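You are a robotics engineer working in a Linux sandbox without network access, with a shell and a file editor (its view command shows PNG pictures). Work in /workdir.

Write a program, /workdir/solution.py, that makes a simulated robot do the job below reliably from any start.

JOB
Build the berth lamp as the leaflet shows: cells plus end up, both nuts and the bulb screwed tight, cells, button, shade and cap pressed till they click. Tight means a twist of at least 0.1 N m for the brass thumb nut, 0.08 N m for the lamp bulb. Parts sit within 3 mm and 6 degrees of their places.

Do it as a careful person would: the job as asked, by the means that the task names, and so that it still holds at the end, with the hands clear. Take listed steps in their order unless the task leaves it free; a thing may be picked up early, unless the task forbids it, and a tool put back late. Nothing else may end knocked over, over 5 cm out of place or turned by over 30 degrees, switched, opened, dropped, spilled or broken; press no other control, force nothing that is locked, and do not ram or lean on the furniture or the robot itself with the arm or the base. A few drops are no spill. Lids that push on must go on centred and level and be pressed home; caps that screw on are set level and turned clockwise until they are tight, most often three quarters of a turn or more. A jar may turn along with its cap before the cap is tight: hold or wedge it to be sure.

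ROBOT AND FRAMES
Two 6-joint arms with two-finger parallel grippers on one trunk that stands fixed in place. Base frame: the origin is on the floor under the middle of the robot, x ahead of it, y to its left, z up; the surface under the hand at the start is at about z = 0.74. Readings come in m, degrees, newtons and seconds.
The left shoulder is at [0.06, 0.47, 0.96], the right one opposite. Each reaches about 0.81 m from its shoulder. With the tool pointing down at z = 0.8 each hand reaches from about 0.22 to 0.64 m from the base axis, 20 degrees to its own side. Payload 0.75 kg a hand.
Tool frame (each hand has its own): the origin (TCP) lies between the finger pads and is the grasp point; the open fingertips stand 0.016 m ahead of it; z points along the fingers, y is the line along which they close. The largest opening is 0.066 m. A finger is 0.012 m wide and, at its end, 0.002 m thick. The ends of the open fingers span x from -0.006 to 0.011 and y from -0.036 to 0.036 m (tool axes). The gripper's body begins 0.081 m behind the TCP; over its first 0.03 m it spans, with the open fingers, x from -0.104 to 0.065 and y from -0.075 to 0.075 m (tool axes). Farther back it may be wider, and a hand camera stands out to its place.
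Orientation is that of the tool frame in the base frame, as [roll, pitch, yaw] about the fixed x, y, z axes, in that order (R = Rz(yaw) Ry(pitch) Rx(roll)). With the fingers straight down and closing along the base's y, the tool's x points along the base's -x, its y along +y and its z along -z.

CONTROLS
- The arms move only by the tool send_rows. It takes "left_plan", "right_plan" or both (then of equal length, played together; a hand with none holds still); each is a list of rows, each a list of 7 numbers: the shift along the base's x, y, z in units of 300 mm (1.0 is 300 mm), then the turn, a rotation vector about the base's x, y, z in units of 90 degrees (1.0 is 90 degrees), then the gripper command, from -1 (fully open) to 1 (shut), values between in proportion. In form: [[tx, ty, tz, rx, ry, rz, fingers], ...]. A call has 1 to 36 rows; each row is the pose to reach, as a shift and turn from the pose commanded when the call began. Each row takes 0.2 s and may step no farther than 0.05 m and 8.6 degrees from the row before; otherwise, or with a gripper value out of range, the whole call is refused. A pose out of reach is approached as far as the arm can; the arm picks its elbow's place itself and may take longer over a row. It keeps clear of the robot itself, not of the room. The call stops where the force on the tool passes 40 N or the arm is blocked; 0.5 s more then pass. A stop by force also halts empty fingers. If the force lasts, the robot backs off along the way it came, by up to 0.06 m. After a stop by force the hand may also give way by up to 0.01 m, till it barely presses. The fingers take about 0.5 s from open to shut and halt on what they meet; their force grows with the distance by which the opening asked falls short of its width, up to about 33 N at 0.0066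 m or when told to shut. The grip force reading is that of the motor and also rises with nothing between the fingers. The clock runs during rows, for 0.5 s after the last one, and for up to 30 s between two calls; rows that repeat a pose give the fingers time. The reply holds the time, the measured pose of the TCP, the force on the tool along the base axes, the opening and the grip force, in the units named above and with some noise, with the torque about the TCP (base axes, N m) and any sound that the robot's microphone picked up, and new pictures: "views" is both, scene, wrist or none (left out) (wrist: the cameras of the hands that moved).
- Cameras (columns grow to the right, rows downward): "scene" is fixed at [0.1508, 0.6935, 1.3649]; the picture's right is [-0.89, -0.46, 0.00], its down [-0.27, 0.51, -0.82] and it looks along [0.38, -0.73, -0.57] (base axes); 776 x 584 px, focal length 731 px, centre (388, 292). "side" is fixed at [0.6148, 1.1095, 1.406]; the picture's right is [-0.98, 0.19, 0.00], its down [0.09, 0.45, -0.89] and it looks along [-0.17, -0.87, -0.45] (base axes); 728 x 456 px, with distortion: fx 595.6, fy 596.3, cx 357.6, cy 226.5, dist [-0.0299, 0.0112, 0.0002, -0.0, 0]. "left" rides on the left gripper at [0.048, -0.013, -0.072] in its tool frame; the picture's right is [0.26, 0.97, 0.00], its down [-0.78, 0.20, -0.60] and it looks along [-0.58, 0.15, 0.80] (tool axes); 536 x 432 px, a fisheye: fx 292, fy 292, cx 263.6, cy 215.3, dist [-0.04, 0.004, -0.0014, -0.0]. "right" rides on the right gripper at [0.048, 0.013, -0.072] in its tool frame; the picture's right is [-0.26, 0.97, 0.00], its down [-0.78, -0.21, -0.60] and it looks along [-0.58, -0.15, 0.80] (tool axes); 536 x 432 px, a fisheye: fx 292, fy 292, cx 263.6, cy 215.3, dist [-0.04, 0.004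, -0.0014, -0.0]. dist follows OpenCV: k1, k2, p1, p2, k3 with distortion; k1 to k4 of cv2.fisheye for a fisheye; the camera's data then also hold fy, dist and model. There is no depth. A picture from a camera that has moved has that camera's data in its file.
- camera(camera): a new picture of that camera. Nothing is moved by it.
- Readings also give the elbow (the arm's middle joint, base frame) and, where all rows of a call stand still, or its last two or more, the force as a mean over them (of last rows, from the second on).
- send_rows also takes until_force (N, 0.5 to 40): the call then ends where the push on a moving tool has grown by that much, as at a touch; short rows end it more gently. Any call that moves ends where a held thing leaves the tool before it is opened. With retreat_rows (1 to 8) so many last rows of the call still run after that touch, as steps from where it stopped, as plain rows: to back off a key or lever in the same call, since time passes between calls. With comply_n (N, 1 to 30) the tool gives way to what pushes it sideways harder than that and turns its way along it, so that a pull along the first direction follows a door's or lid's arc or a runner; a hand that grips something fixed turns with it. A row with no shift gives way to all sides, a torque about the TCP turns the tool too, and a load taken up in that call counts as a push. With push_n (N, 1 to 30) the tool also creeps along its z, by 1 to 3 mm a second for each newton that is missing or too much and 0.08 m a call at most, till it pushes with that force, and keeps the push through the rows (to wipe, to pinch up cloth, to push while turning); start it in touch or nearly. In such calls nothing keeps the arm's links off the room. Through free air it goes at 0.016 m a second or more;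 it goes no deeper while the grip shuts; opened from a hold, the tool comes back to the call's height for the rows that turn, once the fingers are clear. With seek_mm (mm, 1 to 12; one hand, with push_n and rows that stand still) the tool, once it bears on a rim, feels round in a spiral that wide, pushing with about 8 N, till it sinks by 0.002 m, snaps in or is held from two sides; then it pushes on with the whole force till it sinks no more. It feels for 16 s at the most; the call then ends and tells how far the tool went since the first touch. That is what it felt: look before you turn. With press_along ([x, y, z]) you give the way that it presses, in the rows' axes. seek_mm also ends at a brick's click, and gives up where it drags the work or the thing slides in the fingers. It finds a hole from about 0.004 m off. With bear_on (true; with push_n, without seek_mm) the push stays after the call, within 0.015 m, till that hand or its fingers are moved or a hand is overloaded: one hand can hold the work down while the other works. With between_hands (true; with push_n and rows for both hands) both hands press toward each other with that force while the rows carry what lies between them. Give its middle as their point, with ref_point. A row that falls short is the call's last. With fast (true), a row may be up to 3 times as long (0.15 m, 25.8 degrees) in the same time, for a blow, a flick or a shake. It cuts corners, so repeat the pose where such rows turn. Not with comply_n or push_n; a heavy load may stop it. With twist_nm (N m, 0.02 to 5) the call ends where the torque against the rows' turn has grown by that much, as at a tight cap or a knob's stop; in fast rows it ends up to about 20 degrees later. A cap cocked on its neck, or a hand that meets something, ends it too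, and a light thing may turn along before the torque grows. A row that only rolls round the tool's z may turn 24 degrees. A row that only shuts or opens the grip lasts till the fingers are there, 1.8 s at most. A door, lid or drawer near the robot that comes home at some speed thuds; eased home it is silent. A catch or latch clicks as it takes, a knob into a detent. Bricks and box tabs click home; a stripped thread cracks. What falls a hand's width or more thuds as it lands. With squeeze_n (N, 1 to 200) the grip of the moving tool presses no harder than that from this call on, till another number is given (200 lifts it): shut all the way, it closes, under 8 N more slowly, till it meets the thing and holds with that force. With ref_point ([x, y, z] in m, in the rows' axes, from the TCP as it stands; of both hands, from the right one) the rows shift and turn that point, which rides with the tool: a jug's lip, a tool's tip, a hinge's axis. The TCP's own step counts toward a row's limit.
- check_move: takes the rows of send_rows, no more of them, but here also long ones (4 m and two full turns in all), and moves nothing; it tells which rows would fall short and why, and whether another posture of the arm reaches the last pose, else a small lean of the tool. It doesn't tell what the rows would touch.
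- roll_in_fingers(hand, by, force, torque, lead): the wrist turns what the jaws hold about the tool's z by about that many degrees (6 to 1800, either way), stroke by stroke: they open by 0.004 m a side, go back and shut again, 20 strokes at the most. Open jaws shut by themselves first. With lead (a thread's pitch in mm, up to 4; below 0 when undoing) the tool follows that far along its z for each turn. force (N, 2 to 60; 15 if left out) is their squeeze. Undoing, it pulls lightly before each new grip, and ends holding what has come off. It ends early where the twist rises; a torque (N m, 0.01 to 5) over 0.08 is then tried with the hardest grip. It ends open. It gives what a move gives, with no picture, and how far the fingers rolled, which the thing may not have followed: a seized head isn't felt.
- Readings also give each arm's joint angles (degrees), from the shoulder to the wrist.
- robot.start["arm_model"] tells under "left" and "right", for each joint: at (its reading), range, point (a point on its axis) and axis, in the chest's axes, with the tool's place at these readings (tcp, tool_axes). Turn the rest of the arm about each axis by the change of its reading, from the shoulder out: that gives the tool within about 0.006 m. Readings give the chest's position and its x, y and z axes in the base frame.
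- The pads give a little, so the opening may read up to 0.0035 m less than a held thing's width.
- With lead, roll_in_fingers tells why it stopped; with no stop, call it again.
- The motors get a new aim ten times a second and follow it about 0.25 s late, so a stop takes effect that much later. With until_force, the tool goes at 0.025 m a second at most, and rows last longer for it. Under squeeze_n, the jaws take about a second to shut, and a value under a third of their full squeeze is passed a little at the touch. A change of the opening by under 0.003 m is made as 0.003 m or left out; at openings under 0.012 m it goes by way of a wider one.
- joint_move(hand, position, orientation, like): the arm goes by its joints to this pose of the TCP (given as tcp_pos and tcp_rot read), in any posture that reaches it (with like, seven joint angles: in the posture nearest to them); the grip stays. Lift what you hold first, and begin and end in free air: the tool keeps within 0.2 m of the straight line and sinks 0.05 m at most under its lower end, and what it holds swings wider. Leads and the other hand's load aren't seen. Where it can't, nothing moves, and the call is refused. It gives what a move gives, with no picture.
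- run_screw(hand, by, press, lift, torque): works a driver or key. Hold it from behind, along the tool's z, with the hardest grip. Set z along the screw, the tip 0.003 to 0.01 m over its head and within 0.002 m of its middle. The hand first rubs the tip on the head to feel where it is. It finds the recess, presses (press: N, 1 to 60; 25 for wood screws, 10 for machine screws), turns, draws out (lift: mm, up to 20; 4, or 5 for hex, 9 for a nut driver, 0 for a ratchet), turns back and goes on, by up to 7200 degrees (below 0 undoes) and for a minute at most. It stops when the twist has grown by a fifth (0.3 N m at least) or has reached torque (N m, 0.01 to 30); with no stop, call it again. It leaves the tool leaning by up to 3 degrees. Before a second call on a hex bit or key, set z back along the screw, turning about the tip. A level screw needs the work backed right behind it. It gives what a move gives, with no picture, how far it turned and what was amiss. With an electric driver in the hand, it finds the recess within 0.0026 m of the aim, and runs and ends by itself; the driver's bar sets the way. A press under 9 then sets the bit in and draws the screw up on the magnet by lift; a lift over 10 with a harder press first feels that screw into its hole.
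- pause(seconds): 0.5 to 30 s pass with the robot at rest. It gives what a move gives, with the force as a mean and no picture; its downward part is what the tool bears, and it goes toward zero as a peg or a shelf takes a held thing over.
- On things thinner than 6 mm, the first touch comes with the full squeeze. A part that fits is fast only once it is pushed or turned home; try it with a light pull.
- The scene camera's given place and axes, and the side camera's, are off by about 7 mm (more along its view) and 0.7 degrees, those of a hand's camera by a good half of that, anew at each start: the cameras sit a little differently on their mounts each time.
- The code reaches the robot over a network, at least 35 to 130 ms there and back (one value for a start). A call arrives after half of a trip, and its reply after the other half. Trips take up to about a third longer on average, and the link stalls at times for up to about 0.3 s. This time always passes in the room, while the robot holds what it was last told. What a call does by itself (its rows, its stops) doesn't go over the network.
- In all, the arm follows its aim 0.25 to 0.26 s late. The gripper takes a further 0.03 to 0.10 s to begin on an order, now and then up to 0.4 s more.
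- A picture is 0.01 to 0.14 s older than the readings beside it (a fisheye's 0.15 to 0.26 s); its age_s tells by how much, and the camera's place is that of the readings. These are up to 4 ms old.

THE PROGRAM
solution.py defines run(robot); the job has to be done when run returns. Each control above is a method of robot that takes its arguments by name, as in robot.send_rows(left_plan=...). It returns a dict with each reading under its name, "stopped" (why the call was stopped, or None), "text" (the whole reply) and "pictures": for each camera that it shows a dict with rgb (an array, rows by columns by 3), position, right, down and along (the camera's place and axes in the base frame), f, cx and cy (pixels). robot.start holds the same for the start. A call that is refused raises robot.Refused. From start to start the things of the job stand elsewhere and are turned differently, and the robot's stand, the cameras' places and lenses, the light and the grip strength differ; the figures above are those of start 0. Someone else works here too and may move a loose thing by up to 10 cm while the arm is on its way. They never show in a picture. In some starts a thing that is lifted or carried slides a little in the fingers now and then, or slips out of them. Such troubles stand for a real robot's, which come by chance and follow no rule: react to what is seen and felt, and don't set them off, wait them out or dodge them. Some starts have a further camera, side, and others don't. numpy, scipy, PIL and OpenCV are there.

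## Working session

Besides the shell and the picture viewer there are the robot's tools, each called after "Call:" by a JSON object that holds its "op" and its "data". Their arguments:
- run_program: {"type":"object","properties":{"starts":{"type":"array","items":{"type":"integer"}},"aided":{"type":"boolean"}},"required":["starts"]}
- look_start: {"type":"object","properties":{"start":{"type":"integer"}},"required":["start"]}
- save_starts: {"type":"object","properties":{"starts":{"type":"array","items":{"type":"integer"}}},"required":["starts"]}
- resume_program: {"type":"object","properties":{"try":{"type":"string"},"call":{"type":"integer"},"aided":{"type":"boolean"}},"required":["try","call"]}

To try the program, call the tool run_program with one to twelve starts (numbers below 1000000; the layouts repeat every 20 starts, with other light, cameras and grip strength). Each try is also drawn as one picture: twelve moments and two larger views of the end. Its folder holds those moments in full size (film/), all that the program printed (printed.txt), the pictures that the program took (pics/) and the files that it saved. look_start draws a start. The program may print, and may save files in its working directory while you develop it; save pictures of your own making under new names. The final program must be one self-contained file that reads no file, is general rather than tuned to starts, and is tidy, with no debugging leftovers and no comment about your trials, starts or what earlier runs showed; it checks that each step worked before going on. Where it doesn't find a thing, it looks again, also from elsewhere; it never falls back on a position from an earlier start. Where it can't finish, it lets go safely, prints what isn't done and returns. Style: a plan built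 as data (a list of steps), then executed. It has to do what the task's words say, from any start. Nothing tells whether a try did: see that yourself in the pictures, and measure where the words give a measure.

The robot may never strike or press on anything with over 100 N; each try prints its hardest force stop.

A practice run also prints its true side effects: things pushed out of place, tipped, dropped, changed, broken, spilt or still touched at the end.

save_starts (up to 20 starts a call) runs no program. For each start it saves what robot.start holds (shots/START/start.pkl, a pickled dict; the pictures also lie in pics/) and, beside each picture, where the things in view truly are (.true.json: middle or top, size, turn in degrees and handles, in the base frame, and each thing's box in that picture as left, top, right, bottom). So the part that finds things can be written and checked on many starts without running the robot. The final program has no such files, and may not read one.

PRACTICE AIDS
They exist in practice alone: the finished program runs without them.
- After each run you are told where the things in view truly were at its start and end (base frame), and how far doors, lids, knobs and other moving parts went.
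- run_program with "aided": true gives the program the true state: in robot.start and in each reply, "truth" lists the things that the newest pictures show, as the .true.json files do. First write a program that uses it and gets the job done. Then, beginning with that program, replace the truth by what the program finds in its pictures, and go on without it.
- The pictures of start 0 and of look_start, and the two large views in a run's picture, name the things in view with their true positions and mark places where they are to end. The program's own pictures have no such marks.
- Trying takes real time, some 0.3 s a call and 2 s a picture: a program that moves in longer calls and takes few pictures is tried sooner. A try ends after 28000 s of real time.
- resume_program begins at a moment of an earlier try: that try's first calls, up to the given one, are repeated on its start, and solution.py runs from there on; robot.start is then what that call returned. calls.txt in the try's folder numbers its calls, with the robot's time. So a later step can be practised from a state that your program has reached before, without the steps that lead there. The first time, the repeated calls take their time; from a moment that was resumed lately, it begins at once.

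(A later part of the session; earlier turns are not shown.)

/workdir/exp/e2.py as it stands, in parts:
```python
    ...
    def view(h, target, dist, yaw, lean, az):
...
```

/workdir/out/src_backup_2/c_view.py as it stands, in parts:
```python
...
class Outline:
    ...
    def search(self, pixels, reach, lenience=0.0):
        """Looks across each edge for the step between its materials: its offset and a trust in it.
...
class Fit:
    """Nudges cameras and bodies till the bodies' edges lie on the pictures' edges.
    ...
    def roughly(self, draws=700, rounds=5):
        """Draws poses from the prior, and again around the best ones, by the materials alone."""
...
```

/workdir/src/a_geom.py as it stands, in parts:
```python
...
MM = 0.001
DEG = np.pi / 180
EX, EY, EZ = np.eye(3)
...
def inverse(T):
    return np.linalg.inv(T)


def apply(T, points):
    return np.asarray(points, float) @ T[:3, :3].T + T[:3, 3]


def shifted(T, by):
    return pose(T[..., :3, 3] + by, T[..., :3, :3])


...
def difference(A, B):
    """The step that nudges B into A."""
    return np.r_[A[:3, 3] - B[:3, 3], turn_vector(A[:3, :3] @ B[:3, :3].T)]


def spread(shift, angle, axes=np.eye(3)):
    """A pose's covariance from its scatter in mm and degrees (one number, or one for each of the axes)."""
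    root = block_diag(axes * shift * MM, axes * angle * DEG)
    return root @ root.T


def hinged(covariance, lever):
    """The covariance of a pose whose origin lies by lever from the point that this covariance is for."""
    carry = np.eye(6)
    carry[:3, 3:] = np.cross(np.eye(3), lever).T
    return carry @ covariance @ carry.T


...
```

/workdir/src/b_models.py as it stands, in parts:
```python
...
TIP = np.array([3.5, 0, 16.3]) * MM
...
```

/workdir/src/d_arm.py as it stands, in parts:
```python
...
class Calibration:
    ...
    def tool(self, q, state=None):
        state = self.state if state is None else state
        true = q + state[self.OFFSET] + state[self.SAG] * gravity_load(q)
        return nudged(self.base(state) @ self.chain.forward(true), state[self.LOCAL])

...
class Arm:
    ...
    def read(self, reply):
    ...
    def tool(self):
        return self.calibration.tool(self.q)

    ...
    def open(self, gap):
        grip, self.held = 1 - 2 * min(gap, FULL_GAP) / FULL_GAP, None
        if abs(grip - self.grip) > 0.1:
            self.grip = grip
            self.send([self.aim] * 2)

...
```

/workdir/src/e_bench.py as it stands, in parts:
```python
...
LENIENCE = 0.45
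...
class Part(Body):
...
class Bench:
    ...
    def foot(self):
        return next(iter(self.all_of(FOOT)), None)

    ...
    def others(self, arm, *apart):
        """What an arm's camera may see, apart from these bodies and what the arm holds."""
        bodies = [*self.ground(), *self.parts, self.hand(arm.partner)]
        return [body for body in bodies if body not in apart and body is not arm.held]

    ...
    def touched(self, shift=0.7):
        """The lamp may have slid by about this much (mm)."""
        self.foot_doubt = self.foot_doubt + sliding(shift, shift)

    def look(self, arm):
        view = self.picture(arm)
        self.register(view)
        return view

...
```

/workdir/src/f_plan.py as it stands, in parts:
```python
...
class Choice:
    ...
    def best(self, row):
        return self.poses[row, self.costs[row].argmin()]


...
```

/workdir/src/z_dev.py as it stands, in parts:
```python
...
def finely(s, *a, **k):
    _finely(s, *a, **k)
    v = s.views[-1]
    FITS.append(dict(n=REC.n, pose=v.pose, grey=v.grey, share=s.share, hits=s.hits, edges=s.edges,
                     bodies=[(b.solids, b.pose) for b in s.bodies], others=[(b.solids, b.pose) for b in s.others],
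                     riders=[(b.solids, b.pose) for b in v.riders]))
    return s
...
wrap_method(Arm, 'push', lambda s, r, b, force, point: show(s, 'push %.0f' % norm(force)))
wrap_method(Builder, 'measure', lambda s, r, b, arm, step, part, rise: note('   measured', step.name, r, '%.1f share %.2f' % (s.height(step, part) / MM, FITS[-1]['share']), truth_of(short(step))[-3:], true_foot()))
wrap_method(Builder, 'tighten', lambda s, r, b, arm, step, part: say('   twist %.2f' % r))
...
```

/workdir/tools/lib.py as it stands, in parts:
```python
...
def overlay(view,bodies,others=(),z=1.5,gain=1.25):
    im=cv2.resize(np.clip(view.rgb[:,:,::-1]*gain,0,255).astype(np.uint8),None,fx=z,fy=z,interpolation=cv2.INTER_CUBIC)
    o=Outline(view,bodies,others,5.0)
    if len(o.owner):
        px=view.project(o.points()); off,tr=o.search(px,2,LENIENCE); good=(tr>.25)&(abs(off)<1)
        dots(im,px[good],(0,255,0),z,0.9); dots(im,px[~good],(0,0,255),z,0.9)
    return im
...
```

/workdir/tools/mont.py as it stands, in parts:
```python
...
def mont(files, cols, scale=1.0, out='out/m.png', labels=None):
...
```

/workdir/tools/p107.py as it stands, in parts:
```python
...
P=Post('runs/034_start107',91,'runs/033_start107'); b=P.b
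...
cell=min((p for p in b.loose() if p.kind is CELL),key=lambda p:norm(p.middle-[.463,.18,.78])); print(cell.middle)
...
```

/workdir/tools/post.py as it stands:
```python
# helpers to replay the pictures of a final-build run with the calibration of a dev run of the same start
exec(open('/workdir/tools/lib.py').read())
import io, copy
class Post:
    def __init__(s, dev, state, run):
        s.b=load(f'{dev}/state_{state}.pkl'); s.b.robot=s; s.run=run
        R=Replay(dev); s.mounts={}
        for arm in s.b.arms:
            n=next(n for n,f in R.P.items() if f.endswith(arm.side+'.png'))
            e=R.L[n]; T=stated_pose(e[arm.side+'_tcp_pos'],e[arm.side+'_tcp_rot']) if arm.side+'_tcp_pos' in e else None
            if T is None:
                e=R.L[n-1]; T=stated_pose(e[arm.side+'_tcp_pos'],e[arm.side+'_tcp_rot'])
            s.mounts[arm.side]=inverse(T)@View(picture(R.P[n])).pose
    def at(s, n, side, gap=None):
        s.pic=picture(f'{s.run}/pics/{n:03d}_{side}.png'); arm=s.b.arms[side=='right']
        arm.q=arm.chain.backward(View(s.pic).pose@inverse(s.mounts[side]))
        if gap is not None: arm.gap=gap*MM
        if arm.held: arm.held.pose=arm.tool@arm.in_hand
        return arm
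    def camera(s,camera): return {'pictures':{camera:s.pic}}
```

```bash
cd /workdir; cat > tools/p107b.py <<'E'
exec(open('/workdir/tools/p107.py').read().split("_fl=Bench")[0])
import time
def fit_load(self, view, in_hand, shift, angle, roll, rough):
    tool, riders, view.riders = view.arm.tool, view.riders, view.riders[:1]
    part = Part(view.arm.held.kind, tool @ in_hand)
    doubt = hinged(spread([shift, 0.4, shift], [roll, angle, 1], tool[:3, :3]), part.place - apply(tool, TIP))
    fit = Fit([view], [part], {part: doubt}, self.others(view.arm), spacing=3.0)
    (fit.roughly() if rough else fit).finely((5, 3, 2, 2), LENIENCE)
    view.riders = riders
    return fit, inverse(tool) @ part.pose
ims=[];lab=[]
for n in map(int,sys.argv[1:]):
    arm=P.at(n,'left',12.6); b.touched(); print(n); v=b.look(arm); best=None
    for dz,shift,angle,roll,rough in [(0,5,20,1,1),(0,5,20,4,1),(4,2,6,1,0),(4,2,6,4,0),(8,2,6,1,0),(8,2,6,4,0),(8,2,6,4,1),(8,3,6,4,1),(12,2,6,4,0)]:
        t=time.time(); f,h=fit_load(b,v,shifted(arm.as_taken,dz*MM*EZ),shift,angle,roll,rough)
        print('   ',dz,shift,angle,roll,rough,'share %.2f'%f.share,f.hits,difference(h,arm.as_taken)/U,'%.2fs'%(time.time()-t))
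        if best is None or f.hits[0]>best[0]: best=(f.hits[0],h)
    cell.pose=arm.tool@best[1]; v.riders=v.riders[:1]
    print('   best',apply(inverse(b.foot.pose),cell.place)/MM,cell.tilt/DEG)
    ims.append(overlay(v,[b.foot,cell],[o for o in b.others(arm) if o is not b.foot],3,1.8)[210:720,630:990]); lab.append(str(n))
mont(ims,5,1.0,'out/m.png',lab)
E
export OPENBLAS_NUM_THREADS=1; python tools/p107b.py 138 141 143 147 181 183 210 350 358 370
```

```text
0.8101109741060419 [0.33 0.01 0.74] -0.4148813869641552
0.8091133004926109 [0.33 0.01 0.74] -0.4296839696846659
[0.46 0.18 0.78]
True [0.46 0.18 0.78]
138
    0 5 20 1 1 share 0.43 [70.] [ 1.07  0.53  7.51 -0.75  0.13 -0.01] 0.04s
    0 5 20 4 1 share 0.68 [106.] [ 0.62  2.55  6.3  -3.63 -1.15 -0.05] 0.04s
    4 2 6 1 0 share 0.27 [47.] [ 2.55  0.61  3.42 -0.63  2.57 -0.04] 0.02s
    4 2 6 4 0 share 0.36 [59.] [ 1.46  2.26  3.82 -3.08  1.43 -0.05] 0.02s
    8 2 6 1 0 share 0.50 [82.] [ 0.5   0.34  8.55 -0.46 -0.01  0.  ] 0.02s
    8 2 6 4 0 share 0.70 [107.] [-0.05  3.01  8.21 -3.83 -0.86 -0.01] 0.02s
    8 2 6 4 1 share 0.70 [107.] [-0.04  3.02  8.23 -3.84 -0.83 -0.01] 0.04s
    8 3 6 4 1 share 0.69 [106.] [-0.03  3.02  8.27 -3.87 -0.81 -0.01] 0.04s
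    12 2 6 4 0 share 0.78 [122.] [-0.84  3.5  10.54 -4.05 -0.51 -0.04] 0.02s
   best [130.79 173.96  27.45] 2.2520063897262284
141
    0 5 20 1 1 share 0.38 [62.] [ 4.46  0.25  0.15 -0.33 14.44  0.03] 0.05s
    0 5 20 4 1 share 0.45 [76.] [24.95 -2.79  6.34  4.11 39.33  0.55] 0.05s
    4 2 6 1 0 share 0.27 [39.] [-0.67 -0.18  4.47 -0.06  0.19  0.05] 0.02s
    4 2 6 4 0 share 0.30 [45.] [-0.99  1.45  4.03 -2.2  -0.4   0.01] 0.02s
    8 2 6 1 0 share 0.59 [91.] [ 0.88  0.72  9.37 -1.03  0.98  0.03] 0.02s
    8 2 6 4 0 share 0.69 [107.] [ 1.17  1.97  8.63 -2.67  0.95  0.01] 0.02s
    8 2 6 4 1 share 0.73 [110.] [ 0.15  3.38  8.83 -4.44 -0.18 -0.01] 0.05s
    8 3 6 4 1 share 0.75 [114.] [ 0.1   3.36  9.37 -4.32  0.06 -0.02] 0.05s
    12 2 6 4 0 share 0.66 [101.] [ 0.48  1.83 11.17 -2.11  1.49 -0.04] 0.02s
   best [-0.78  2.09 30.19] 3.4633054519495756
143
    0 5 20 1 1 share 0.26 [39.] [17.19 -1.06  9.13  1.02 32.26  0.9 ] 0.05s
    0 5 20 4 1 share 0.43 [70.] [ 5.6   2.42  4.52 -4.29 18.72  0.35] 0.05s
    4 2 6 1 0 share 0.33 [52.] [ 0.48 -0.59  4.14  0.77  0.31  0.01] 0.02s
    4 2 6 4 0 share 0.35 [55.] [ 0.81 -1.23  3.96  1.74  0.68  0.01] 0.02s
    8 2 6 1 0 share 0.48 [73.] [ 1.12 -0.86  9.16  0.63  1.36  0.11] 0.02s
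    8 2 6 4 0 share 0.53 [79.] [ 1.26 -0.99  9.42  0.88  1.67  0.11] 0.02s
    8 2 6 4 1 share 0.73 [114.] [ 2.29  4.65  8.23 -6.08  2.21 -0.01] 0.05s
    8 3 6 4 1 share 0.54 [84.] [ 4.04  3.88  3.33 -5.21 12.68  0.04] 0.05s
    12 2 6 4 0 share 0.49 [74.] [ 0.39 -0.95 11.6   1.08  1.84  0.03] 0.02s
   best [ 0.07  1.87 28.81] 5.025555194312091
147
    0 5 20 1 1 share 0.42 [71.] [ 4.99  1.   -3.6  -1.24 17.01  0.06] 0.05s
    0 5 20 4 1 share 0.48 [80.] [ 4.25  1.64 -0.86 -2.86 19.35  0.21] 0.05s
    4 2 6 1 0 share 0.46 [74.] [ 2.13  1.4   4.05 -1.76  1.47 -0.02] 0.02s
    4 2 6 4 0 share 0.53 [85.] [ 1.86  1.85  3.94 -2.68  1.19  0.01] 0.02s
    8 2 6 1 0 share 0.77 [116.] [ 3.26  1.4   8.53 -1.64  3.51  0.01] 0.02s
    8 2 6 4 0 share 0.88 [127.] [ 2.84  2.14  8.74 -2.81  3.16 -0.01] 0.02s
    8 2 6 4 1 share 0.48 [76.] [ 3.61  2.3   7.19 -3.36  8.52  0.19] 0.05s
    8 3 6 4 1 share 0.50 [76.] [ 2.37  1.88  3.23 -2.45 10.43 -0.04] 0.05s
    12 2 6 4 0 share 0.62 [91.] [ 0.77 -1.25 11.11  1.55  1.97 -0.01] 0.02s
   best [-1.92 -0.4  22.34] 3.594537175846335
181
    0 5 20 1 1 share 0.35 [51.] [33.89 -0.53  7.75  0.48 54.6   0.8 ] 0.04s
    0 5 20 4 1 share 0.22 [35.] [26.04 -3.73  4.69  6.23 50.72  0.34] 0.05s
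    4 2 6 1 0 share 0.51 [77.] [ 4.29  0.7   3.22 -0.67  5.54 -0.09] 0.02s
    4 2 6 4 0 share 0.54 [78.] [ 4.4   1.19  3.36 -1.6   6.   -0.04] 0.02s
    8 2 6 1 0 share 0.73 [100.] [ 4.52  0.69  7.85 -0.59  5.61 -0.11] 0.02s
    8 2 6 4 0 share 0.77 [102.] [ 2.3   1.97  7.87 -2.5   2.42 -0.08] 0.02s
    8 2 6 4 1 share 0.77 [102.] [ 4.77  1.57  8.33 -2.02  6.34 -0.02] 0.04s
    8 3 6 4 1 share 0.54 [71.] [ 3.93  1.57  8.64 -2.23  2.76  0.09] 0.04s
    12 2 6 4 0 share 0.74 [92.] [ 0.91  1.73  9.94 -1.98  1.79 -0.04] 0.02s
   best [-1.44 -0.06 14.33] 2.9311405981189567
183
    0 5 20 1 1 share 0.26 [37.] [28.3  -0.19  4.77  0.37 52.41  0.13] 0.05s
    0 5 20 4 1 share 0.36 [50.] [31.79 -0.14  4.21  0.28 56.58  0.13] 0.05s
    4 2 6 1 0 share 0.53 [76.] [ 2.14  0.27  4.22 -0.37  3.29  0.01] 0.02s
    4 2 6 4 0 share 0.53 [76.] [ 1.83  0.37  4.03 -0.55  2.84  0.  ] 0.02s
    8 2 6 1 0 share 0.85 [112.] [ 1.47  0.38  8.31 -0.46  1.7   0.  ] 0.02s
    8 2 6 4 0 share 0.85 [112.] [ 1.44  0.49  8.22 -0.7   1.55  0.01] 0.02s
    8 2 6 4 1 share 0.59 [76.] [ 0.58 -1.52  8.72  1.8   0.82  0.05] 0.04s
    8 3 6 4 1 share 0.86 [113.] [ 1.35  0.51  8.26 -0.71  1.48  0.01] 0.04s
    12 2 6 4 0 share 0.49 [61.] [ 2.69  0.72 12.73 -1.21  4.45  0.16] 0.02s
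   best [-1.39 -0.63 14.29] 1.1181395718459899
210
    0 5 20 1 1 share 0.11 [17.] [48.18 -0.05  5.39  0.13 68.41 -0.05] 0.05s
    0 5 20 4 1 share 0.41 [63.] [35.2  -1.41  6.85  2.18 54.42 -0.25] 0.05s
    4 2 6 1 0 share 0.44 [66.] [ 4.4   0.12  3.65 -0.04  5.31 -0.06] 0.02s
    4 2 6 4 0 share 0.47 [71.] [ 5.25 -0.02  4.18  0.18  6.49 -0.06] 0.02s
    8 2 6 1 0 share 0.82 [111.] [ 4.01  0.23  7.46 -0.2   4.82 -0.03] 0.02s
    8 2 6 4 0 share 0.82 [112.] [ 4.11  0.27  7.43 -0.25  4.96 -0.05] 0.02s
    8 2 6 4 1 share 0.81 [109.] [ 4.01  0.3   7.55 -0.31  4.87 -0.04] 0.04s
    8 3 6 4 1 share 0.74 [100.] [ 4.25  0.18  7.49 -0.14  5.15 -0.07] 0.04s
    12 2 6 4 0 share 0.50 [64.] [ 4.93  0.16 11.53 -0.04  5.59 -0.09] 0.02s
   best [-1.96 -0.75 13.93] 4.172124499834814
350
    0 5 20 1 1 share 0.34 [49.] [-8.38 -0.14  3.25 -0.22  1.75  0.09] 0.05s
    0 5 20 4 1 share 0.25 [37.] [-3.65 -0.85  6.64  0.59  8.04  0.41] 0.05s
    4 2 6 1 0 share 0.66 [106.] [ 2.05  0.39  4.33 -0.63  1.7   0.03] 0.02s
    4 2 6 4 0 share 0.60 [94.] [ 2.05  0.5   4.28 -0.87  1.61  0.04] 0.02s
    8 2 6 1 0 share 0.73 [118.] [ 3.81  0.3   7.36 -0.24  5.36 -0.05] 0.02s
    8 2 6 4 0 share 0.74 [118.] [ 3.68  0.61  7.28 -0.7   5.16 -0.06] 0.02s
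    8 2 6 4 1 share 0.75 [120.] [ 3.71  0.59  7.3  -0.72  5.19 -0.02] 0.05s
    8 3 6 4 1 share 0.56 [86.] [ 3.2   0.8   8.49 -1.41  5.83  0.18] 0.05s
    12 2 6 4 0 share 0.45 [64.] [-1.34 -0.84 11.94  0.98 -1.64  0.  ] 0.02s
   best [ 0.66 -2.34 28.42] 2.3223349007995093
358
    0 5 20 1 1 share 0.55 [96.] [ 7.3   0.32  0.03 -0.4  16.46  0.02] 0.05s
    0 5 20 4 1 share 0.31 [50.] [ 8.74 -0.18  4.33 -0.02 16.8   0.17] 0.05s
    4 2 6 1 0 share 0.53 [83.] [ 0.35  0.39  4.21 -0.56 -0.   -0.  ] 0.02s
    4 2 6 4 0 share 0.55 [86.] [ 0.3   0.74  4.06 -1.12 -0.17  0.01] 0.02s
    8 2 6 1 0 share 0.49 [78.] [ 1.74  0.28  7.32 -0.18  3.18 -0.06] 0.02s
    8 2 6 4 0 share 0.49 [76.] [ 0.07  1.24  8.01 -1.68  0.28  0.  ] 0.02s
    8 2 6 4 1 share 0.44 [70.] [ 4.75  1.59  6.73 -2.1   9.24 -0.02] 0.05s
    8 3 6 4 1 share 0.60 [91.] [ 1.25  3.1   5.97 -4.01  5.05 -0.07] 0.05s
    12 2 6 4 0 share 0.44 [65.] [ 0.63  0.95 11.71 -1.09  0.6  -0.01] 0.02s
   best [-2.36 -4.4  33.65] 13.865238648657424
370
    0 5 20 1 1 share 0.41 [57.] [ 6.35  0.35  1.24 -0.51 19.08  0.1 ] 0.05s
    0 5 20 4 1 share 0.36 [52.] [ 5.57 -1.42  2.05  2.   19.04  0.17] 0.05s
    4 2 6 1 0 share 0.44 [71.] [ 1.8   0.67  3.63 -0.76  2.48 -0.03] 0.02s
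    4 2 6 4 0 share 0.42 [66.] [ 1.81  0.79  3.44 -1.01  2.27 -0.04] 0.02s
    8 2 6 1 0 share 0.66 [90.] [ 2.68  0.61  7.74 -0.58  2.75 -0.05] 0.02s
    8 2 6 4 0 share 0.63 [86.] [ 2.39  0.78  7.48 -0.92  2.27 -0.03] 0.02s
    8 2 6 4 1 share 0.65 [93.] [ 5.86  0.41  3.19  0.12 12.79 -0.61] 0.05s
    8 3 6 4 1 share 0.72 [106.] [ 6.73  0.34  0.84 -0.07 12.42 -0.33] 0.05s
    12 2 6 4 0 share 0.61 [83.] [ 6.95  0.57 10.92 -0.45  9.37 -0.22] 0.02s
   best [ 0.23 -1.06 19.71] 9.866108640356652
```

View /workdir/out/m.png

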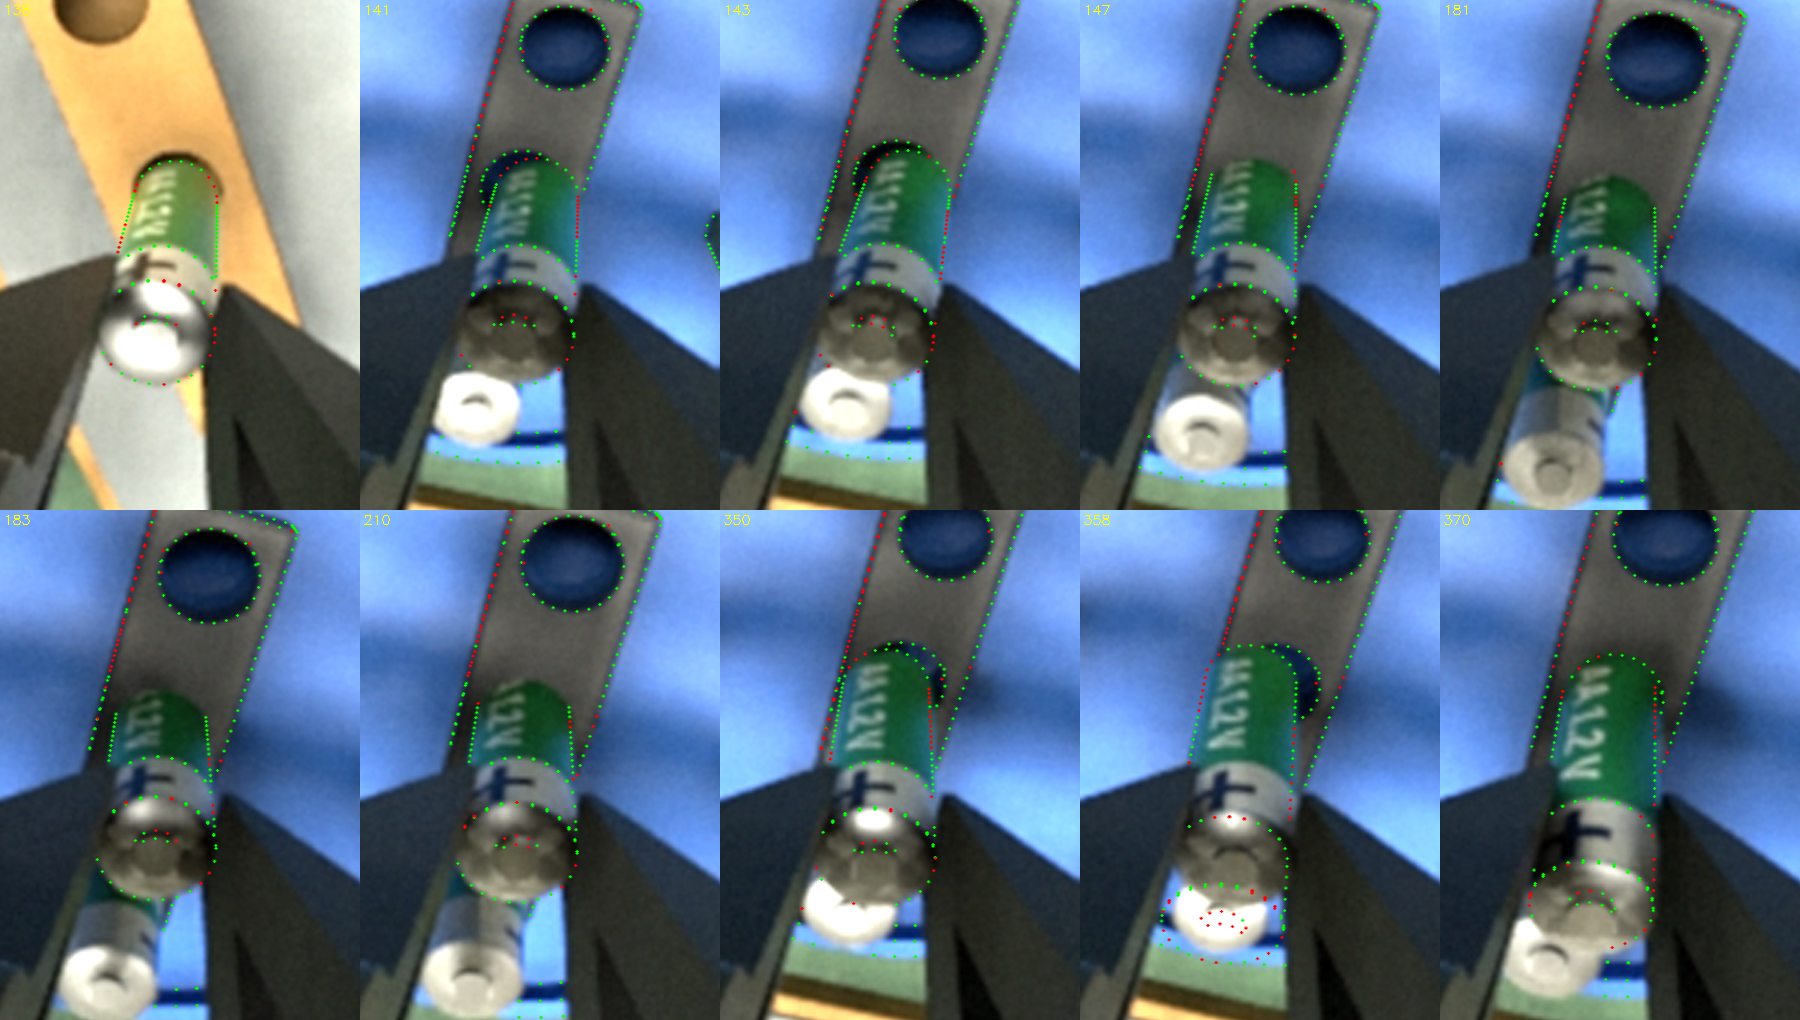

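```bash
cd /workdir; for f in runs/0[23]*/detail.txt; do grep -B3 "slipped" $f | cut -c1-130 | sed "s|^|${f:5:12} |"; done | head -70; echo; grep -h "measured" runs/02[78]*/detail.txt runs/03*/detail.txt | grep -v "nut\|bulb" | cut -c1-70 | awk '{$1="";$2="";print}' | sort | awk '{printf "%s;", $0}' | sed 's/  measured//g; s/ share//g' | fold -w 220
```

```text
027_start59/ [357 678s]    look left share 0.92 board 116/124 lamp 59/67 corr [-0.2   0.03  0.2  -0.04  0.04  0.01] foot [334.44  18.16 739.93]
027_start59/ [357 678s]    load 0.5 share 0.85 [93.] moved [-0.11  0.04 -0.09  0.08 -0.04 -0.01]
027_start59/ [357 678s] CHECKPOINT taken left nut
027_start59/ [358 682s] FAILED the thumb nut slipped out of the fingers
028_start61/ [324 568s]    look left share 0.87 board 116/130 lamp 27/35 corr [-0.11 -0.12  0.2  -0.03  0.05  0.02] foot [330.96  22.28 740.01]
028_start61/ [324 568s]    load 0.5 share 0.83 [90.] moved [ 0.02  0.08 -0.06  0.02 -0.05 -0.03]
028_start61/ [324 568s] CHECKPOINT taken left nut
028_start61/ [325 571s] FAILED the thumb nut slipped out of the fingers
028_start62/ [188 356s]    look left share 0.95 board 125/132 lamp 0/0 corr [ 0.07  0.09  0.19  0.01 -0.04  0.02] foot [333.14   3.46 740.18] -
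028_start62/ [188 356s]    load 0.5 share 0.82 [112.] moved [-0.41 -0.16 -0.23  0.03 -0.17  0.1 ]
028_start62/ [188 356s] set down cell
028_start62/ [189 360s] FAILED the cell slipped out of the fingers
028_start62/ --
028_start62/ [969 1645s]    aim True tries 0 [-0.58  0.34  0.   -0.35  0.79  0.17]
028_start62/ [970 1646s]    landed [-0.94  0.28 -5.19]
028_start62/ [971 1648s] shut on lamp shade right tcp [ 573.38 -128.82  880.31] F [7.6 2.9 0.4] gap 40.7 {}
028_start62/ [972 1650s] FAILED the lamp shade slipped out of the fingers
030_start60/ [2774 4930s]    aim True tries 1 [ 0.22 -0.06 -0.   -0.32  0.12  0.45]
030_start60/ [2775 4932s]    landed [-0.33 -0.12 -1.77]
030_start60/ [2776 4933s] shut on lamp shade right tcp [ 282.41 -220.68  871.05] F [ 1.  -0.8 -0.5] gap 41.2 {}
030_start60/ [2777 4935s] FAILED the lamp shade slipped out of the fingers

 button True 14.7 0.45 [(-72, -1, 32, 31,; button True 18.6 0.91 [] []; button True 19.0 0.92 [] []; button True 19.2 0.89 [] []; button True 19.2 0.92 [] []; button True 19.3 0.84 [] []; button True 19.3 0.92 [] []; but
ton True 19.9 0.94 [] []; cap True 116.3 0.89 [] []; cap True 116.8 0.83 [] []; cap True 116.9 0.85 [] []; cap True 117.0 0.84 [] []; cap True 117.0 0.84 [] []; contact plate True 57.0 0.84 [] []; contact plate True 58.8
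 0.85 [] []; contact plate True 58.8 0.86 [] []; contact plate True 58.8 0.95 [] []; contact plate True 58.9 0.87 [] []; contact plate True 58.9 0.88 [] []; contact plate True 58.9 0.88 [] []; contact plate True 58.9 0.8
9 [] []; contact plate True 58.9 0.93 [] []; contact plate True 59.0 0.82 [] []; contact plate True 59.0 0.86 [] []; contact plate True 59.0 0.86 [] []; contact plate True 59.0 0.88 [] []; contact plate True 59.0 0.92 []
 []; contact plate True 59.0 0.92 [] []; contact plate True 59.0 0.93 [] []; contact plate True 59.0 0.94 [] []; contact plate True 59.0 0.94 [] []; contact plate True 59.1 0.84 [] []; contact plate True 59.1 0.85 [(1, -
1, 68,; contact plate True 59.1 0.87 [] []; contact plate True 59.1 0.88 [] []; contact plate True 59.1 0.93 [] []; contact plate True 59.1 0.95 [] []; contact plate True 59.2 0.92 [] []; contact plate True 59.3 0.84 [(1
, -1, 68,; contact plate True 59.4 0.86 [] []; contact plate True 60.0 0.96 [] []; far cell True 11.0 0.86 [] []; far cell True 11.3 0.89 [] []; far cell True 11.5 0.80 [] []; far cell True 11.5 0.88 [] []; far cell True
 11.8 0.83 [] []; far cell True 12.2 0.82 [] []; middle cell True 10.7 0.85 [] []; middle cell True 10.8 0.78 [] []; middle cell True 10.8 0.84 [] []; middle cell True 11.0 0.75 [] []; middle cell True 11.0 0.80 [] []; m
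iddle cell True 11.6 0.81 [] []; middle cell True 11.8 0.71 [] []; middle cell True 11.8 0.91 [(26, 1, 33, 0; middle cell True 12.4 0.91 [] []; middle cell True 12.4 0.94 [] []; middle cell True 9.6 0.80 [(0, 0, 37, 2,; 
near cell False 16.4 0.35 [] []; near cell True 10.5 0.79 [] []; near cell True 11.0 0.82 [] []; near cell True 11.2 0.84 [] []; near cell True 11.5 0.86 [(-27, 0, 39, 2,; near cell True 11.8 0.80 [] []; near cell True 1
1.8 0.83 [(-26, 0, 37, 1,; near cell True 11.8 0.84 [] []; near cell True 12.3 0.83 [] []; near cell True 9.8 0.86 [] []; shade False 19.2 0.41 [] []; shade False 19.2 0.44 [] []; shade False 19.2 0.45 [] []; shade False
 19.4 0.43 [] []; shade False 19.4 0.44 [] []; shade False 19.4 0.44 [] []; shade False 19.7 0.36 [] []; shade False 19.7 0.43 [] []; shade False 19.7 0.45 [] []; shade False 19.8 0.37 [] []; shade False 19.8 0.43 [] [];
 shade False 19.8 0.43 [] []; shade False 20.0 0.38 [] []; shade False 20.0 0.43 [] []; shade False 20.1 0.44 [] []; shade False 20.2 0.41 [] []; shade False 20.2 0.43 [] []; shade True 17.4 0.92 [] []; shade True 17.8 0
.96 [] []; shade True 17.8 0.98 [] []; shade True 18.4 0.97 [] []; shade True 18.5 0.96 [] []; shade True 18.5 0.97 [] []; shade True 18.6 0.99 [] []; shade True 18.9 0.52 [] []; shade True 18.9 0.97 [] []; shade True 18
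.9 0.99 [] []; shade True 19.1 0.98 [] []; shade True 19.2 0.49 [] []; shade True 19.2 0.51 [] []; shade True 19.3 0.49 [] []; shade True 19.3 0.50 [] []; shade True 19.4 0.45 [] []; shade True 19.4 0.52 [] []; shade Tru
e 19.4 0.53 [] []; shade True 19.4 0.64 [] []; shade True 19.4 0.64 [] []; shade True 19.5 0.52 [] []; shade True 19.5 0.52 [] []; shade True 19.6 0.45 [] []; shade True 19.6 0.47 [] []; shade True 19.6 0.50 [] []; shade
 True 19.6 0.52 [] []; shade True 19.7 0.46 [] []; shade True 19.7 0.47 [] []; shade True 19.7 0.55 [] []; shade True 19.7 0.96 [] []; shade True 19.8 0.46 [] []; shade True 19.8 0.48 [] []; shade True 19.8 0.49 [] []; s
hade True 19.8 0.50 [] []; shade True 19.9 0.45 [] []; shade True 19.9 0.48 [] []; shade True 19.9 0.68 [] []; shade True 20.0 0.47 [] []; shade True 20.0 0.47 [] []; shade True 20.0 0.47 [] []; shade True 20.0 0.48 [] [
]; shade True 20.0 0.49 [] []; shade True 20.0 0.50 [] []; shade True 20.0 0.50 [] []; shade True 20.1 0.66 [] []; shade True 20.2 0.46 [] []; shade True 20.2 0.46 [] []; shade True 20.2 0.47 [] []; shade True 20.2 0.48 
[] []; shade True 20.2 0.48 [] []; shade True 20.2 0.48 [] []; shade True 20.2 0.60 [] []; shade True 20.3 0.46 [] []; shade True 20.3 0.47 [] []; shade True 20.3 0.49 [] []; shade True 20.3 0.53 [] []; shade True 20.3 0
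.65 [] []; shade True 20.3 0.69 [] []; shade True 20.3 0.70 [] []; shade True 20.3 0.72 [] []; shade True 20.4 0.46 [] []; shade True 20.4 0.46 [] []; shade True 20.4 0.47 [] []; shade True 20.4 0.50 [] []; shade True 20
.5 0.46 [] []; shade True 20.6 0.70 [] []; shade True 20.6 0.71 [] []; shade True 20.8 0.47 [] []; shade True 20.8 0.98 [] []; shade True 20.9 0.51 [] []; shade True 21.1 0.46 [] []; shade True 21.1 0.48 [] [];  push 20 
left tcp [308.92 22.08 814.63] F [-0.3 0.3 0.3];  push 20 right tcp [325.8 14.14 901.47] F [-5.5 -7.9 -1.;  push 20 right tcp [327.24 15.19 886.78] F [-1.6 -3.8 2.;  push 25 right tcp [325.76 14.85 886.72] F [-1.1 -3.2 2
.;  push 25 right tcp [325.77 13.9 901.52] F [-3.9 -5.1 0.;  push 25 right tcp [326.88 15.67 886.8 ] F [-2. -3.3 3.;  push 25 right tcp [326.91 15.58 886.92] F [-0.6 -1.7 4.;  push 25 right tcp [327.25 14.75 886.59] F [-
1.3 -2.7 1.;  push 25 right tcp [327.85 14.17 886.91] F [-1.6 -2. 3.;  push 25 right tcp [327.86 11.86 901.88] F [-2.3 -4.2 1.;  push 30 right tcp [325.67 13.68 901.56] F [-3.7 -4.8 1.;  push 30 right tcp [325.87 14.43 8
86.64] F [-1.5 -2.1 3.;  push 30 right tcp [326.63 12.12 886.24] F [-2. -3.5 2.;  push 30 right tcp [326.83 15.53 886.78] F [-1.8 -1.8 2.;  push 30 right tcp [326.97 15.1 886.86] F [-1.6 -1.8 3.;  push 30 right tcp [327.
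01 14.31 886.59] F [-1.9 -1.4 2.;  push 30 right tcp [327.09 14.27 886.54] F [-1.6 -0.5 3.;  push 30 right tcp [327.29 10.83 902.2 ] F [ -5.5 -10.1;  push 30 right tcp [327.32 15.1 886.4 ] F [-1.9 -2.9 4.;  push 30 right
 tcp [327.41 12.59 901.67] F [-3. -4.3 1.;  push 30 right tcp [327.45 14.3 886.62] F [-1.3 -1.2 3.;  push 30 right tcp [327.74 14.77 887.16] F [-2. -2. 3.;  push 30 right tcp [328.03 13.87 901.93] F [-3.4 -5.4 0.;  push 
30 right tcp [328.67 11.76 887.4 ] F [-0.7 -2.1 3.;  push 30 right tcp [338.16 22.6 885.96] F [3.3 4.4 5.9];  push 30 right tcp [338.46 23.87 885.85] F [2. 5.4 5.7];  push 30 right tcp [338.58 25.21 885.79] F [0.7 0.8 5.
 ];  push 30 right tcp [338.87 22.77 885.73] F [2.3 4.6 4.3];  push 30 right tcp [341.83 12.1 885.46] F [-1. -2.1 2.;  push 30 right tcp [342.41 12.44 886.1 ] F [-1.7 -4. 1.7;  push 30 right tcp [342.47 12.57 885.84] F [
-3.1 -4.5 0.;  push 35 right tcp [325.66 13.69 901.71] F [-3.1 -4.7 0.;  push 35 right tcp [326.1 14.38 886.94] F [-0.5 -1.1 4.;  push 35 right tcp [326.75 13.87 887.38] F [-1.8 -2. 4.;  push 35 right tcp [326.77 12.34 8
86.15] F [-1.1 -2.4 2.;  push 35 right tcp [326.87 15.37 886.73] F [-0.7 -1.5 4.;  push 35 right tcp [326.97 12.95 887.49] F [-0.6 -2.1 2.;  push 35 right tcp [327.03 14.99 886.88] F [-2.7 -3.9 3.;  push 35 right tcp [32
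7.13 13.84 886.52] F [-1.7 -1.7 3.;  push 35 right tcp [327.15 14.3 886.61] F [-1.1 -2.6 4.;  push 35 right tcp [327.2 14.62 886.76] F [-2.5 -1.4 3.;  push 35 right tcp [327.39 13.5 886.62] F [-1.8 -5.7 1.;  push 35 righ
t tcp [327.41 12.56 901.65] F [-3.2 -4.5 0.;  push 35 right tcp [327.46 14.98 886.43] F [-0.7 -1.1 4.;  push 35 right tcp [327.56 12.84 886.49] F [-0.2 -2.1 3.;  push 35 right tcp [327.56 14.24 886.63] F [-1.8 -1.8 3.;  
push 35 right tcp [327.65 12.62 886.5 ] F [-1.5 -4.4 2.;  push 35 right tcp [327.77 14.81 887.18] F [-1.6 -2.6 2.;  push 35 right tcp [327.96 14.06 886.78] F [-0.7 -1.5 4.;  push 35 right tcp [328.04 13.89 901.95] F [-3.
9 -5.3 -0.;  push 35 right tcp [328.21 12.24 887.19] F [-0.6 -3. 3.;  push 35 right tcp [335.41 21.22 883.01] F [3.1 4.4 5.2];  push 35 right tcp [338.66 25.23 885.93] F [2. 4.7 6. ];  push 35 right tcp [338.76 22.76 885
.69] F [2.9 5.4 5.8];  push 35 right tcp [340.8 12.21 885.55] F [-1.6 -2.7 3.;  push 35 right tcp [341.43 11.7 885.52] F [-1.1 -2. 0.;  push 35 right tcp [341.72 11.34 885.5 ] F [-1.7 -4.3 2.;  push 35 right tcp [342.48 
12.5 885.84] F [-3.2 -4.2 1.;  push 35 right tcp [342.62 11.51 885.52] F [-2.4 -4.4 1.8;  push 35 right tcp [342.94 12.1 885.05] F [-1.3 -3.7 2.;
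```

```bash
cd /workdir; python - <<'E'
import re,glob,collections,numpy as np
res=collections.defaultdict(list)
for d in sorted(glob.glob('runs/02[78]_*')+glob.glob('runs/030_*')+glob.glob('runs/034_*')):
    if d.endswith('start60'): continue
    name=None
    L=open(d+'/detail.txt').read().split('\n')
    for i,l in enumerate(L):
        m=re.search(r'sunk (.*?) \[',l)
        if m:
            w=next(x for x in L[i:] if 'watched' in x); v=re.search(r'watched \[(.*?)\] tilt ([\d.]+)',w)
            k=L.index(w); nxt=L[k+1]
            res[m[1].split()[-1]].append((round(float(v[1].split()[2]),1),float(v[2]),'+' if ('look' not in nxt) else '-'))
for k,v in res.items():
    print(k,len(v)); print('  ',' '.join('%s/%s%s'%x for x in sorted(v)))
E
```

```text
cell 81
   9.8/3.9+ 11.3/0.8+ 11.4/2.2+ 11.8/0.4+ 12.0/1.1+ 12.1/0.5+ 12.3/0.8+ 12.4/0.1+ 12.4/0.3+ 12.6/0.5+ 12.6/0.8+ 12.7/0.5+ 12.7/0.6+ 12.8/0.2+ 12.8/0.2+ 12.8/0.3+ 12.8/0.3+ 12.8/0.6+ 12.9/0.7+ 12.9/0.8+ 13.1/0.1+ 13.1/0.6+ 13.1/1.3+ 13.1/1.5+ 13.1/2.3+ 13.1/2.9+ 13.2/0.1+ 13.2/0.5+ 13.3/0.4+ 13.3/2.8+ 13.3/3.6+ 13.3/3.7+ 13.4/0.3+ 13.5/0.2+ 13.6/0.3+ 13.7/0.7+ 13.8/0.3+ 13.9/2.6+ 14.1/0.5+ 14.3/0.2+ 14.4/2.4+ 14.5/0.2+ 14.7/0.2+ 14.8/4.2+ 14.9/4.4+ 15.9/0.6+ 16.6/0.5+ 16.8/0.4+ 17.0/3.1+ 17.1/0.1+ 17.8/0.2+ 18.2/0.7+ 18.4/0.1+ 18.4/0.4+ 18.5/0.5+ 19.0/0.2+ 19.1/0.2+ 19.2/0.3+ 19.2/2.9+ 19.3/0.3+ 19.3/0.7+ 19.4/3.0+ 19.5/0.2+ 19.5/0.2+ 19.5/0.5+ 19.6/0.7+ 19.6/0.8+ 19.7/0.3+ 19.8/0.3+ 19.8/0.9+ 19.8/4.0+ 19.9/2.3+ 20.0/0.2+ 20.0/4.1+ 20.1/0.1+ 20.2/2.6+ 20.2/3.7+ 20.5/1.4+ 20.9/0.3+ 21.5/0.5+ 21.8/0.4+
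plate 27
   58.8/0.1- 58.8/0.1- 58.8/0.2- 58.8/0.2- 58.8/0.2- 58.8/0.3- 58.9/0.1- 58.9/0.2- 58.9/0.2- 58.9/0.2- 58.9/0.3- 58.9/0.3- 58.9/0.3- 58.9/0.3- 58.9/0.3- 58.9/0.6- 58.9/0.7- 59.0/0.1- 59.0/0.1- 59.0/0.2- 59.0/0.3- 59.0/0.4- 59.1/0.5- 59.1/0.6- 59.2/0.3- 59.2/0.6- 59.5/0.2-
nut 53
   65.5/0.4+ 65.7/0.2+ 65.8/0.1+ 65.8/0.3+ 65.8/0.4+ 65.8/0.5+ 65.8/0.5+ 65.9/0.4+ 66.0/0.2+ 66.0/0.3+ 66.0/0.4+ 66.0/0.5+ 66.0/0.5+ 66.0/0.5+ 66.0/0.6+ 66.0/0.6+ 66.1/0.1+ 66.1/0.6+ 66.2/0.2+ 66.2/0.2+ 66.2/0.2+ 66.2/0.3+ 66.2/0.3+ 66.2/0.5+ 66.2/0.5+ 66.3/0.4+ 66.4/0.1+ 66.4/0.3+ 66.5/0.1+ 66.5/0.1+ 66.6/0.1+ 66.6/0.2+ 66.6/0.5+ 66.6/0.5+ 66.7/0.1+ 66.7/0.1+ 66.7/0.2+ 66.7/0.3+ 66.7/0.4+ 66.8/0.1+ 66.8/0.2+ 66.8/0.2+ 66.8/0.4+ 66.9/0.1+ 67.0/0.3+ 67.1/0.2+ 67.1/0.2+ 67.2/0.1+ 67.3/0.6+ 67.5/0.4+ 67.7/0.5+ 68.8/0.6+ 69.3/0.2+
bulb 26
   69.6/0.2+ 69.7/0.2+ 69.7/0.3+ 69.7/0.4+ 69.7/0.4+ 69.8/0.2+ 69.8/0.2+ 69.8/0.2+ 69.9/0.2+ 69.9/0.3+ 69.9/0.5+ 70.1/0.1+ 70.1/0.3+ 70.1/0.4+ 70.1/0.4+ 70.1/0.4+ 70.1/0.7+ 70.2/0.1+ 70.3/0.4+ 70.5/0.1+ 70.5/0.3+ 70.5/0.4+ 70.6/0.4+ 70.8/0.4+ 70.8/0.6+ 71.0/0.8+
button 34
   16.6/0.7+ 17.0/0.8+ 17.0/1.5+ 17.1/1.0+ 17.2/0.6+ 17.3/0.8+ 17.4/2.3+ 17.5/0.4+ 17.6/0.4+ 17.6/0.4+ 17.7/0.2+ 17.7/0.4+ 17.9/0.7+ 18.0/0.7+ 18.0/0.7+ 18.2/0.4+ 18.5/0.2+ 18.5/0.6+ 18.8/0.6+ 19.1/0.5+ 19.4/0.3+ 19.6/0.5+ 21.0/0.3+ 23.1/2.0+ 24.1/0.5+ 24.5/0.4+ 24.9/5.0- 25.0/3.7- 25.1/0.3- 25.1/0.6- 25.3/0.3- 25.3/0.8- 25.4/0.5- 25.9/2.5-
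shade 34
   17.4/0.5+ 17.6/0.5+ 17.7/0.5+ 17.8/0.5+ 17.9/0.6+ 18.2/1.1+ 18.5/0.7+ 18.6/0.4+ 18.6/0.7+ 18.8/0.1+ 18.8/0.2+ 18.9/0.5+ 19.0/0.8+ 19.1/0.4+ 19.1/0.4+ 19.2/0.6+ 19.4/2.8- 19.5/0.5+ 19.7/0.9+ 20.4/0.3+ 20.4/3.3- 20.5/2.9+ 20.6/2.6+ 20.6/2.9+ 20.8/2.8+ 21.2/1.5+ 21.3/2.8- 21.4/2.5- 21.4/3.0- 21.6/3.2- 21.7/1.4- 22.4/1.8- 22.4/2.2- 22.5/1.7-
cap 21
   133.6/0.4+ 134.2/0.4+ 134.4/0.5+ 134.4/0.6+ 134.5/0.7+ 134.6/0.4+ 134.6/0.5+ 134.6/0.5+ 134.7/0.3+ 134.7/0.4+ 134.7/0.4+ 134.7/0.5+ 134.7/0.5+ 134.8/0.5+ 134.8/0.5+ 134.8/0.5+ 134.9/0.2+ 135.2/1.0+ 135.4/0.5+ 135.7/0.7+ 136.3/0.9+
```

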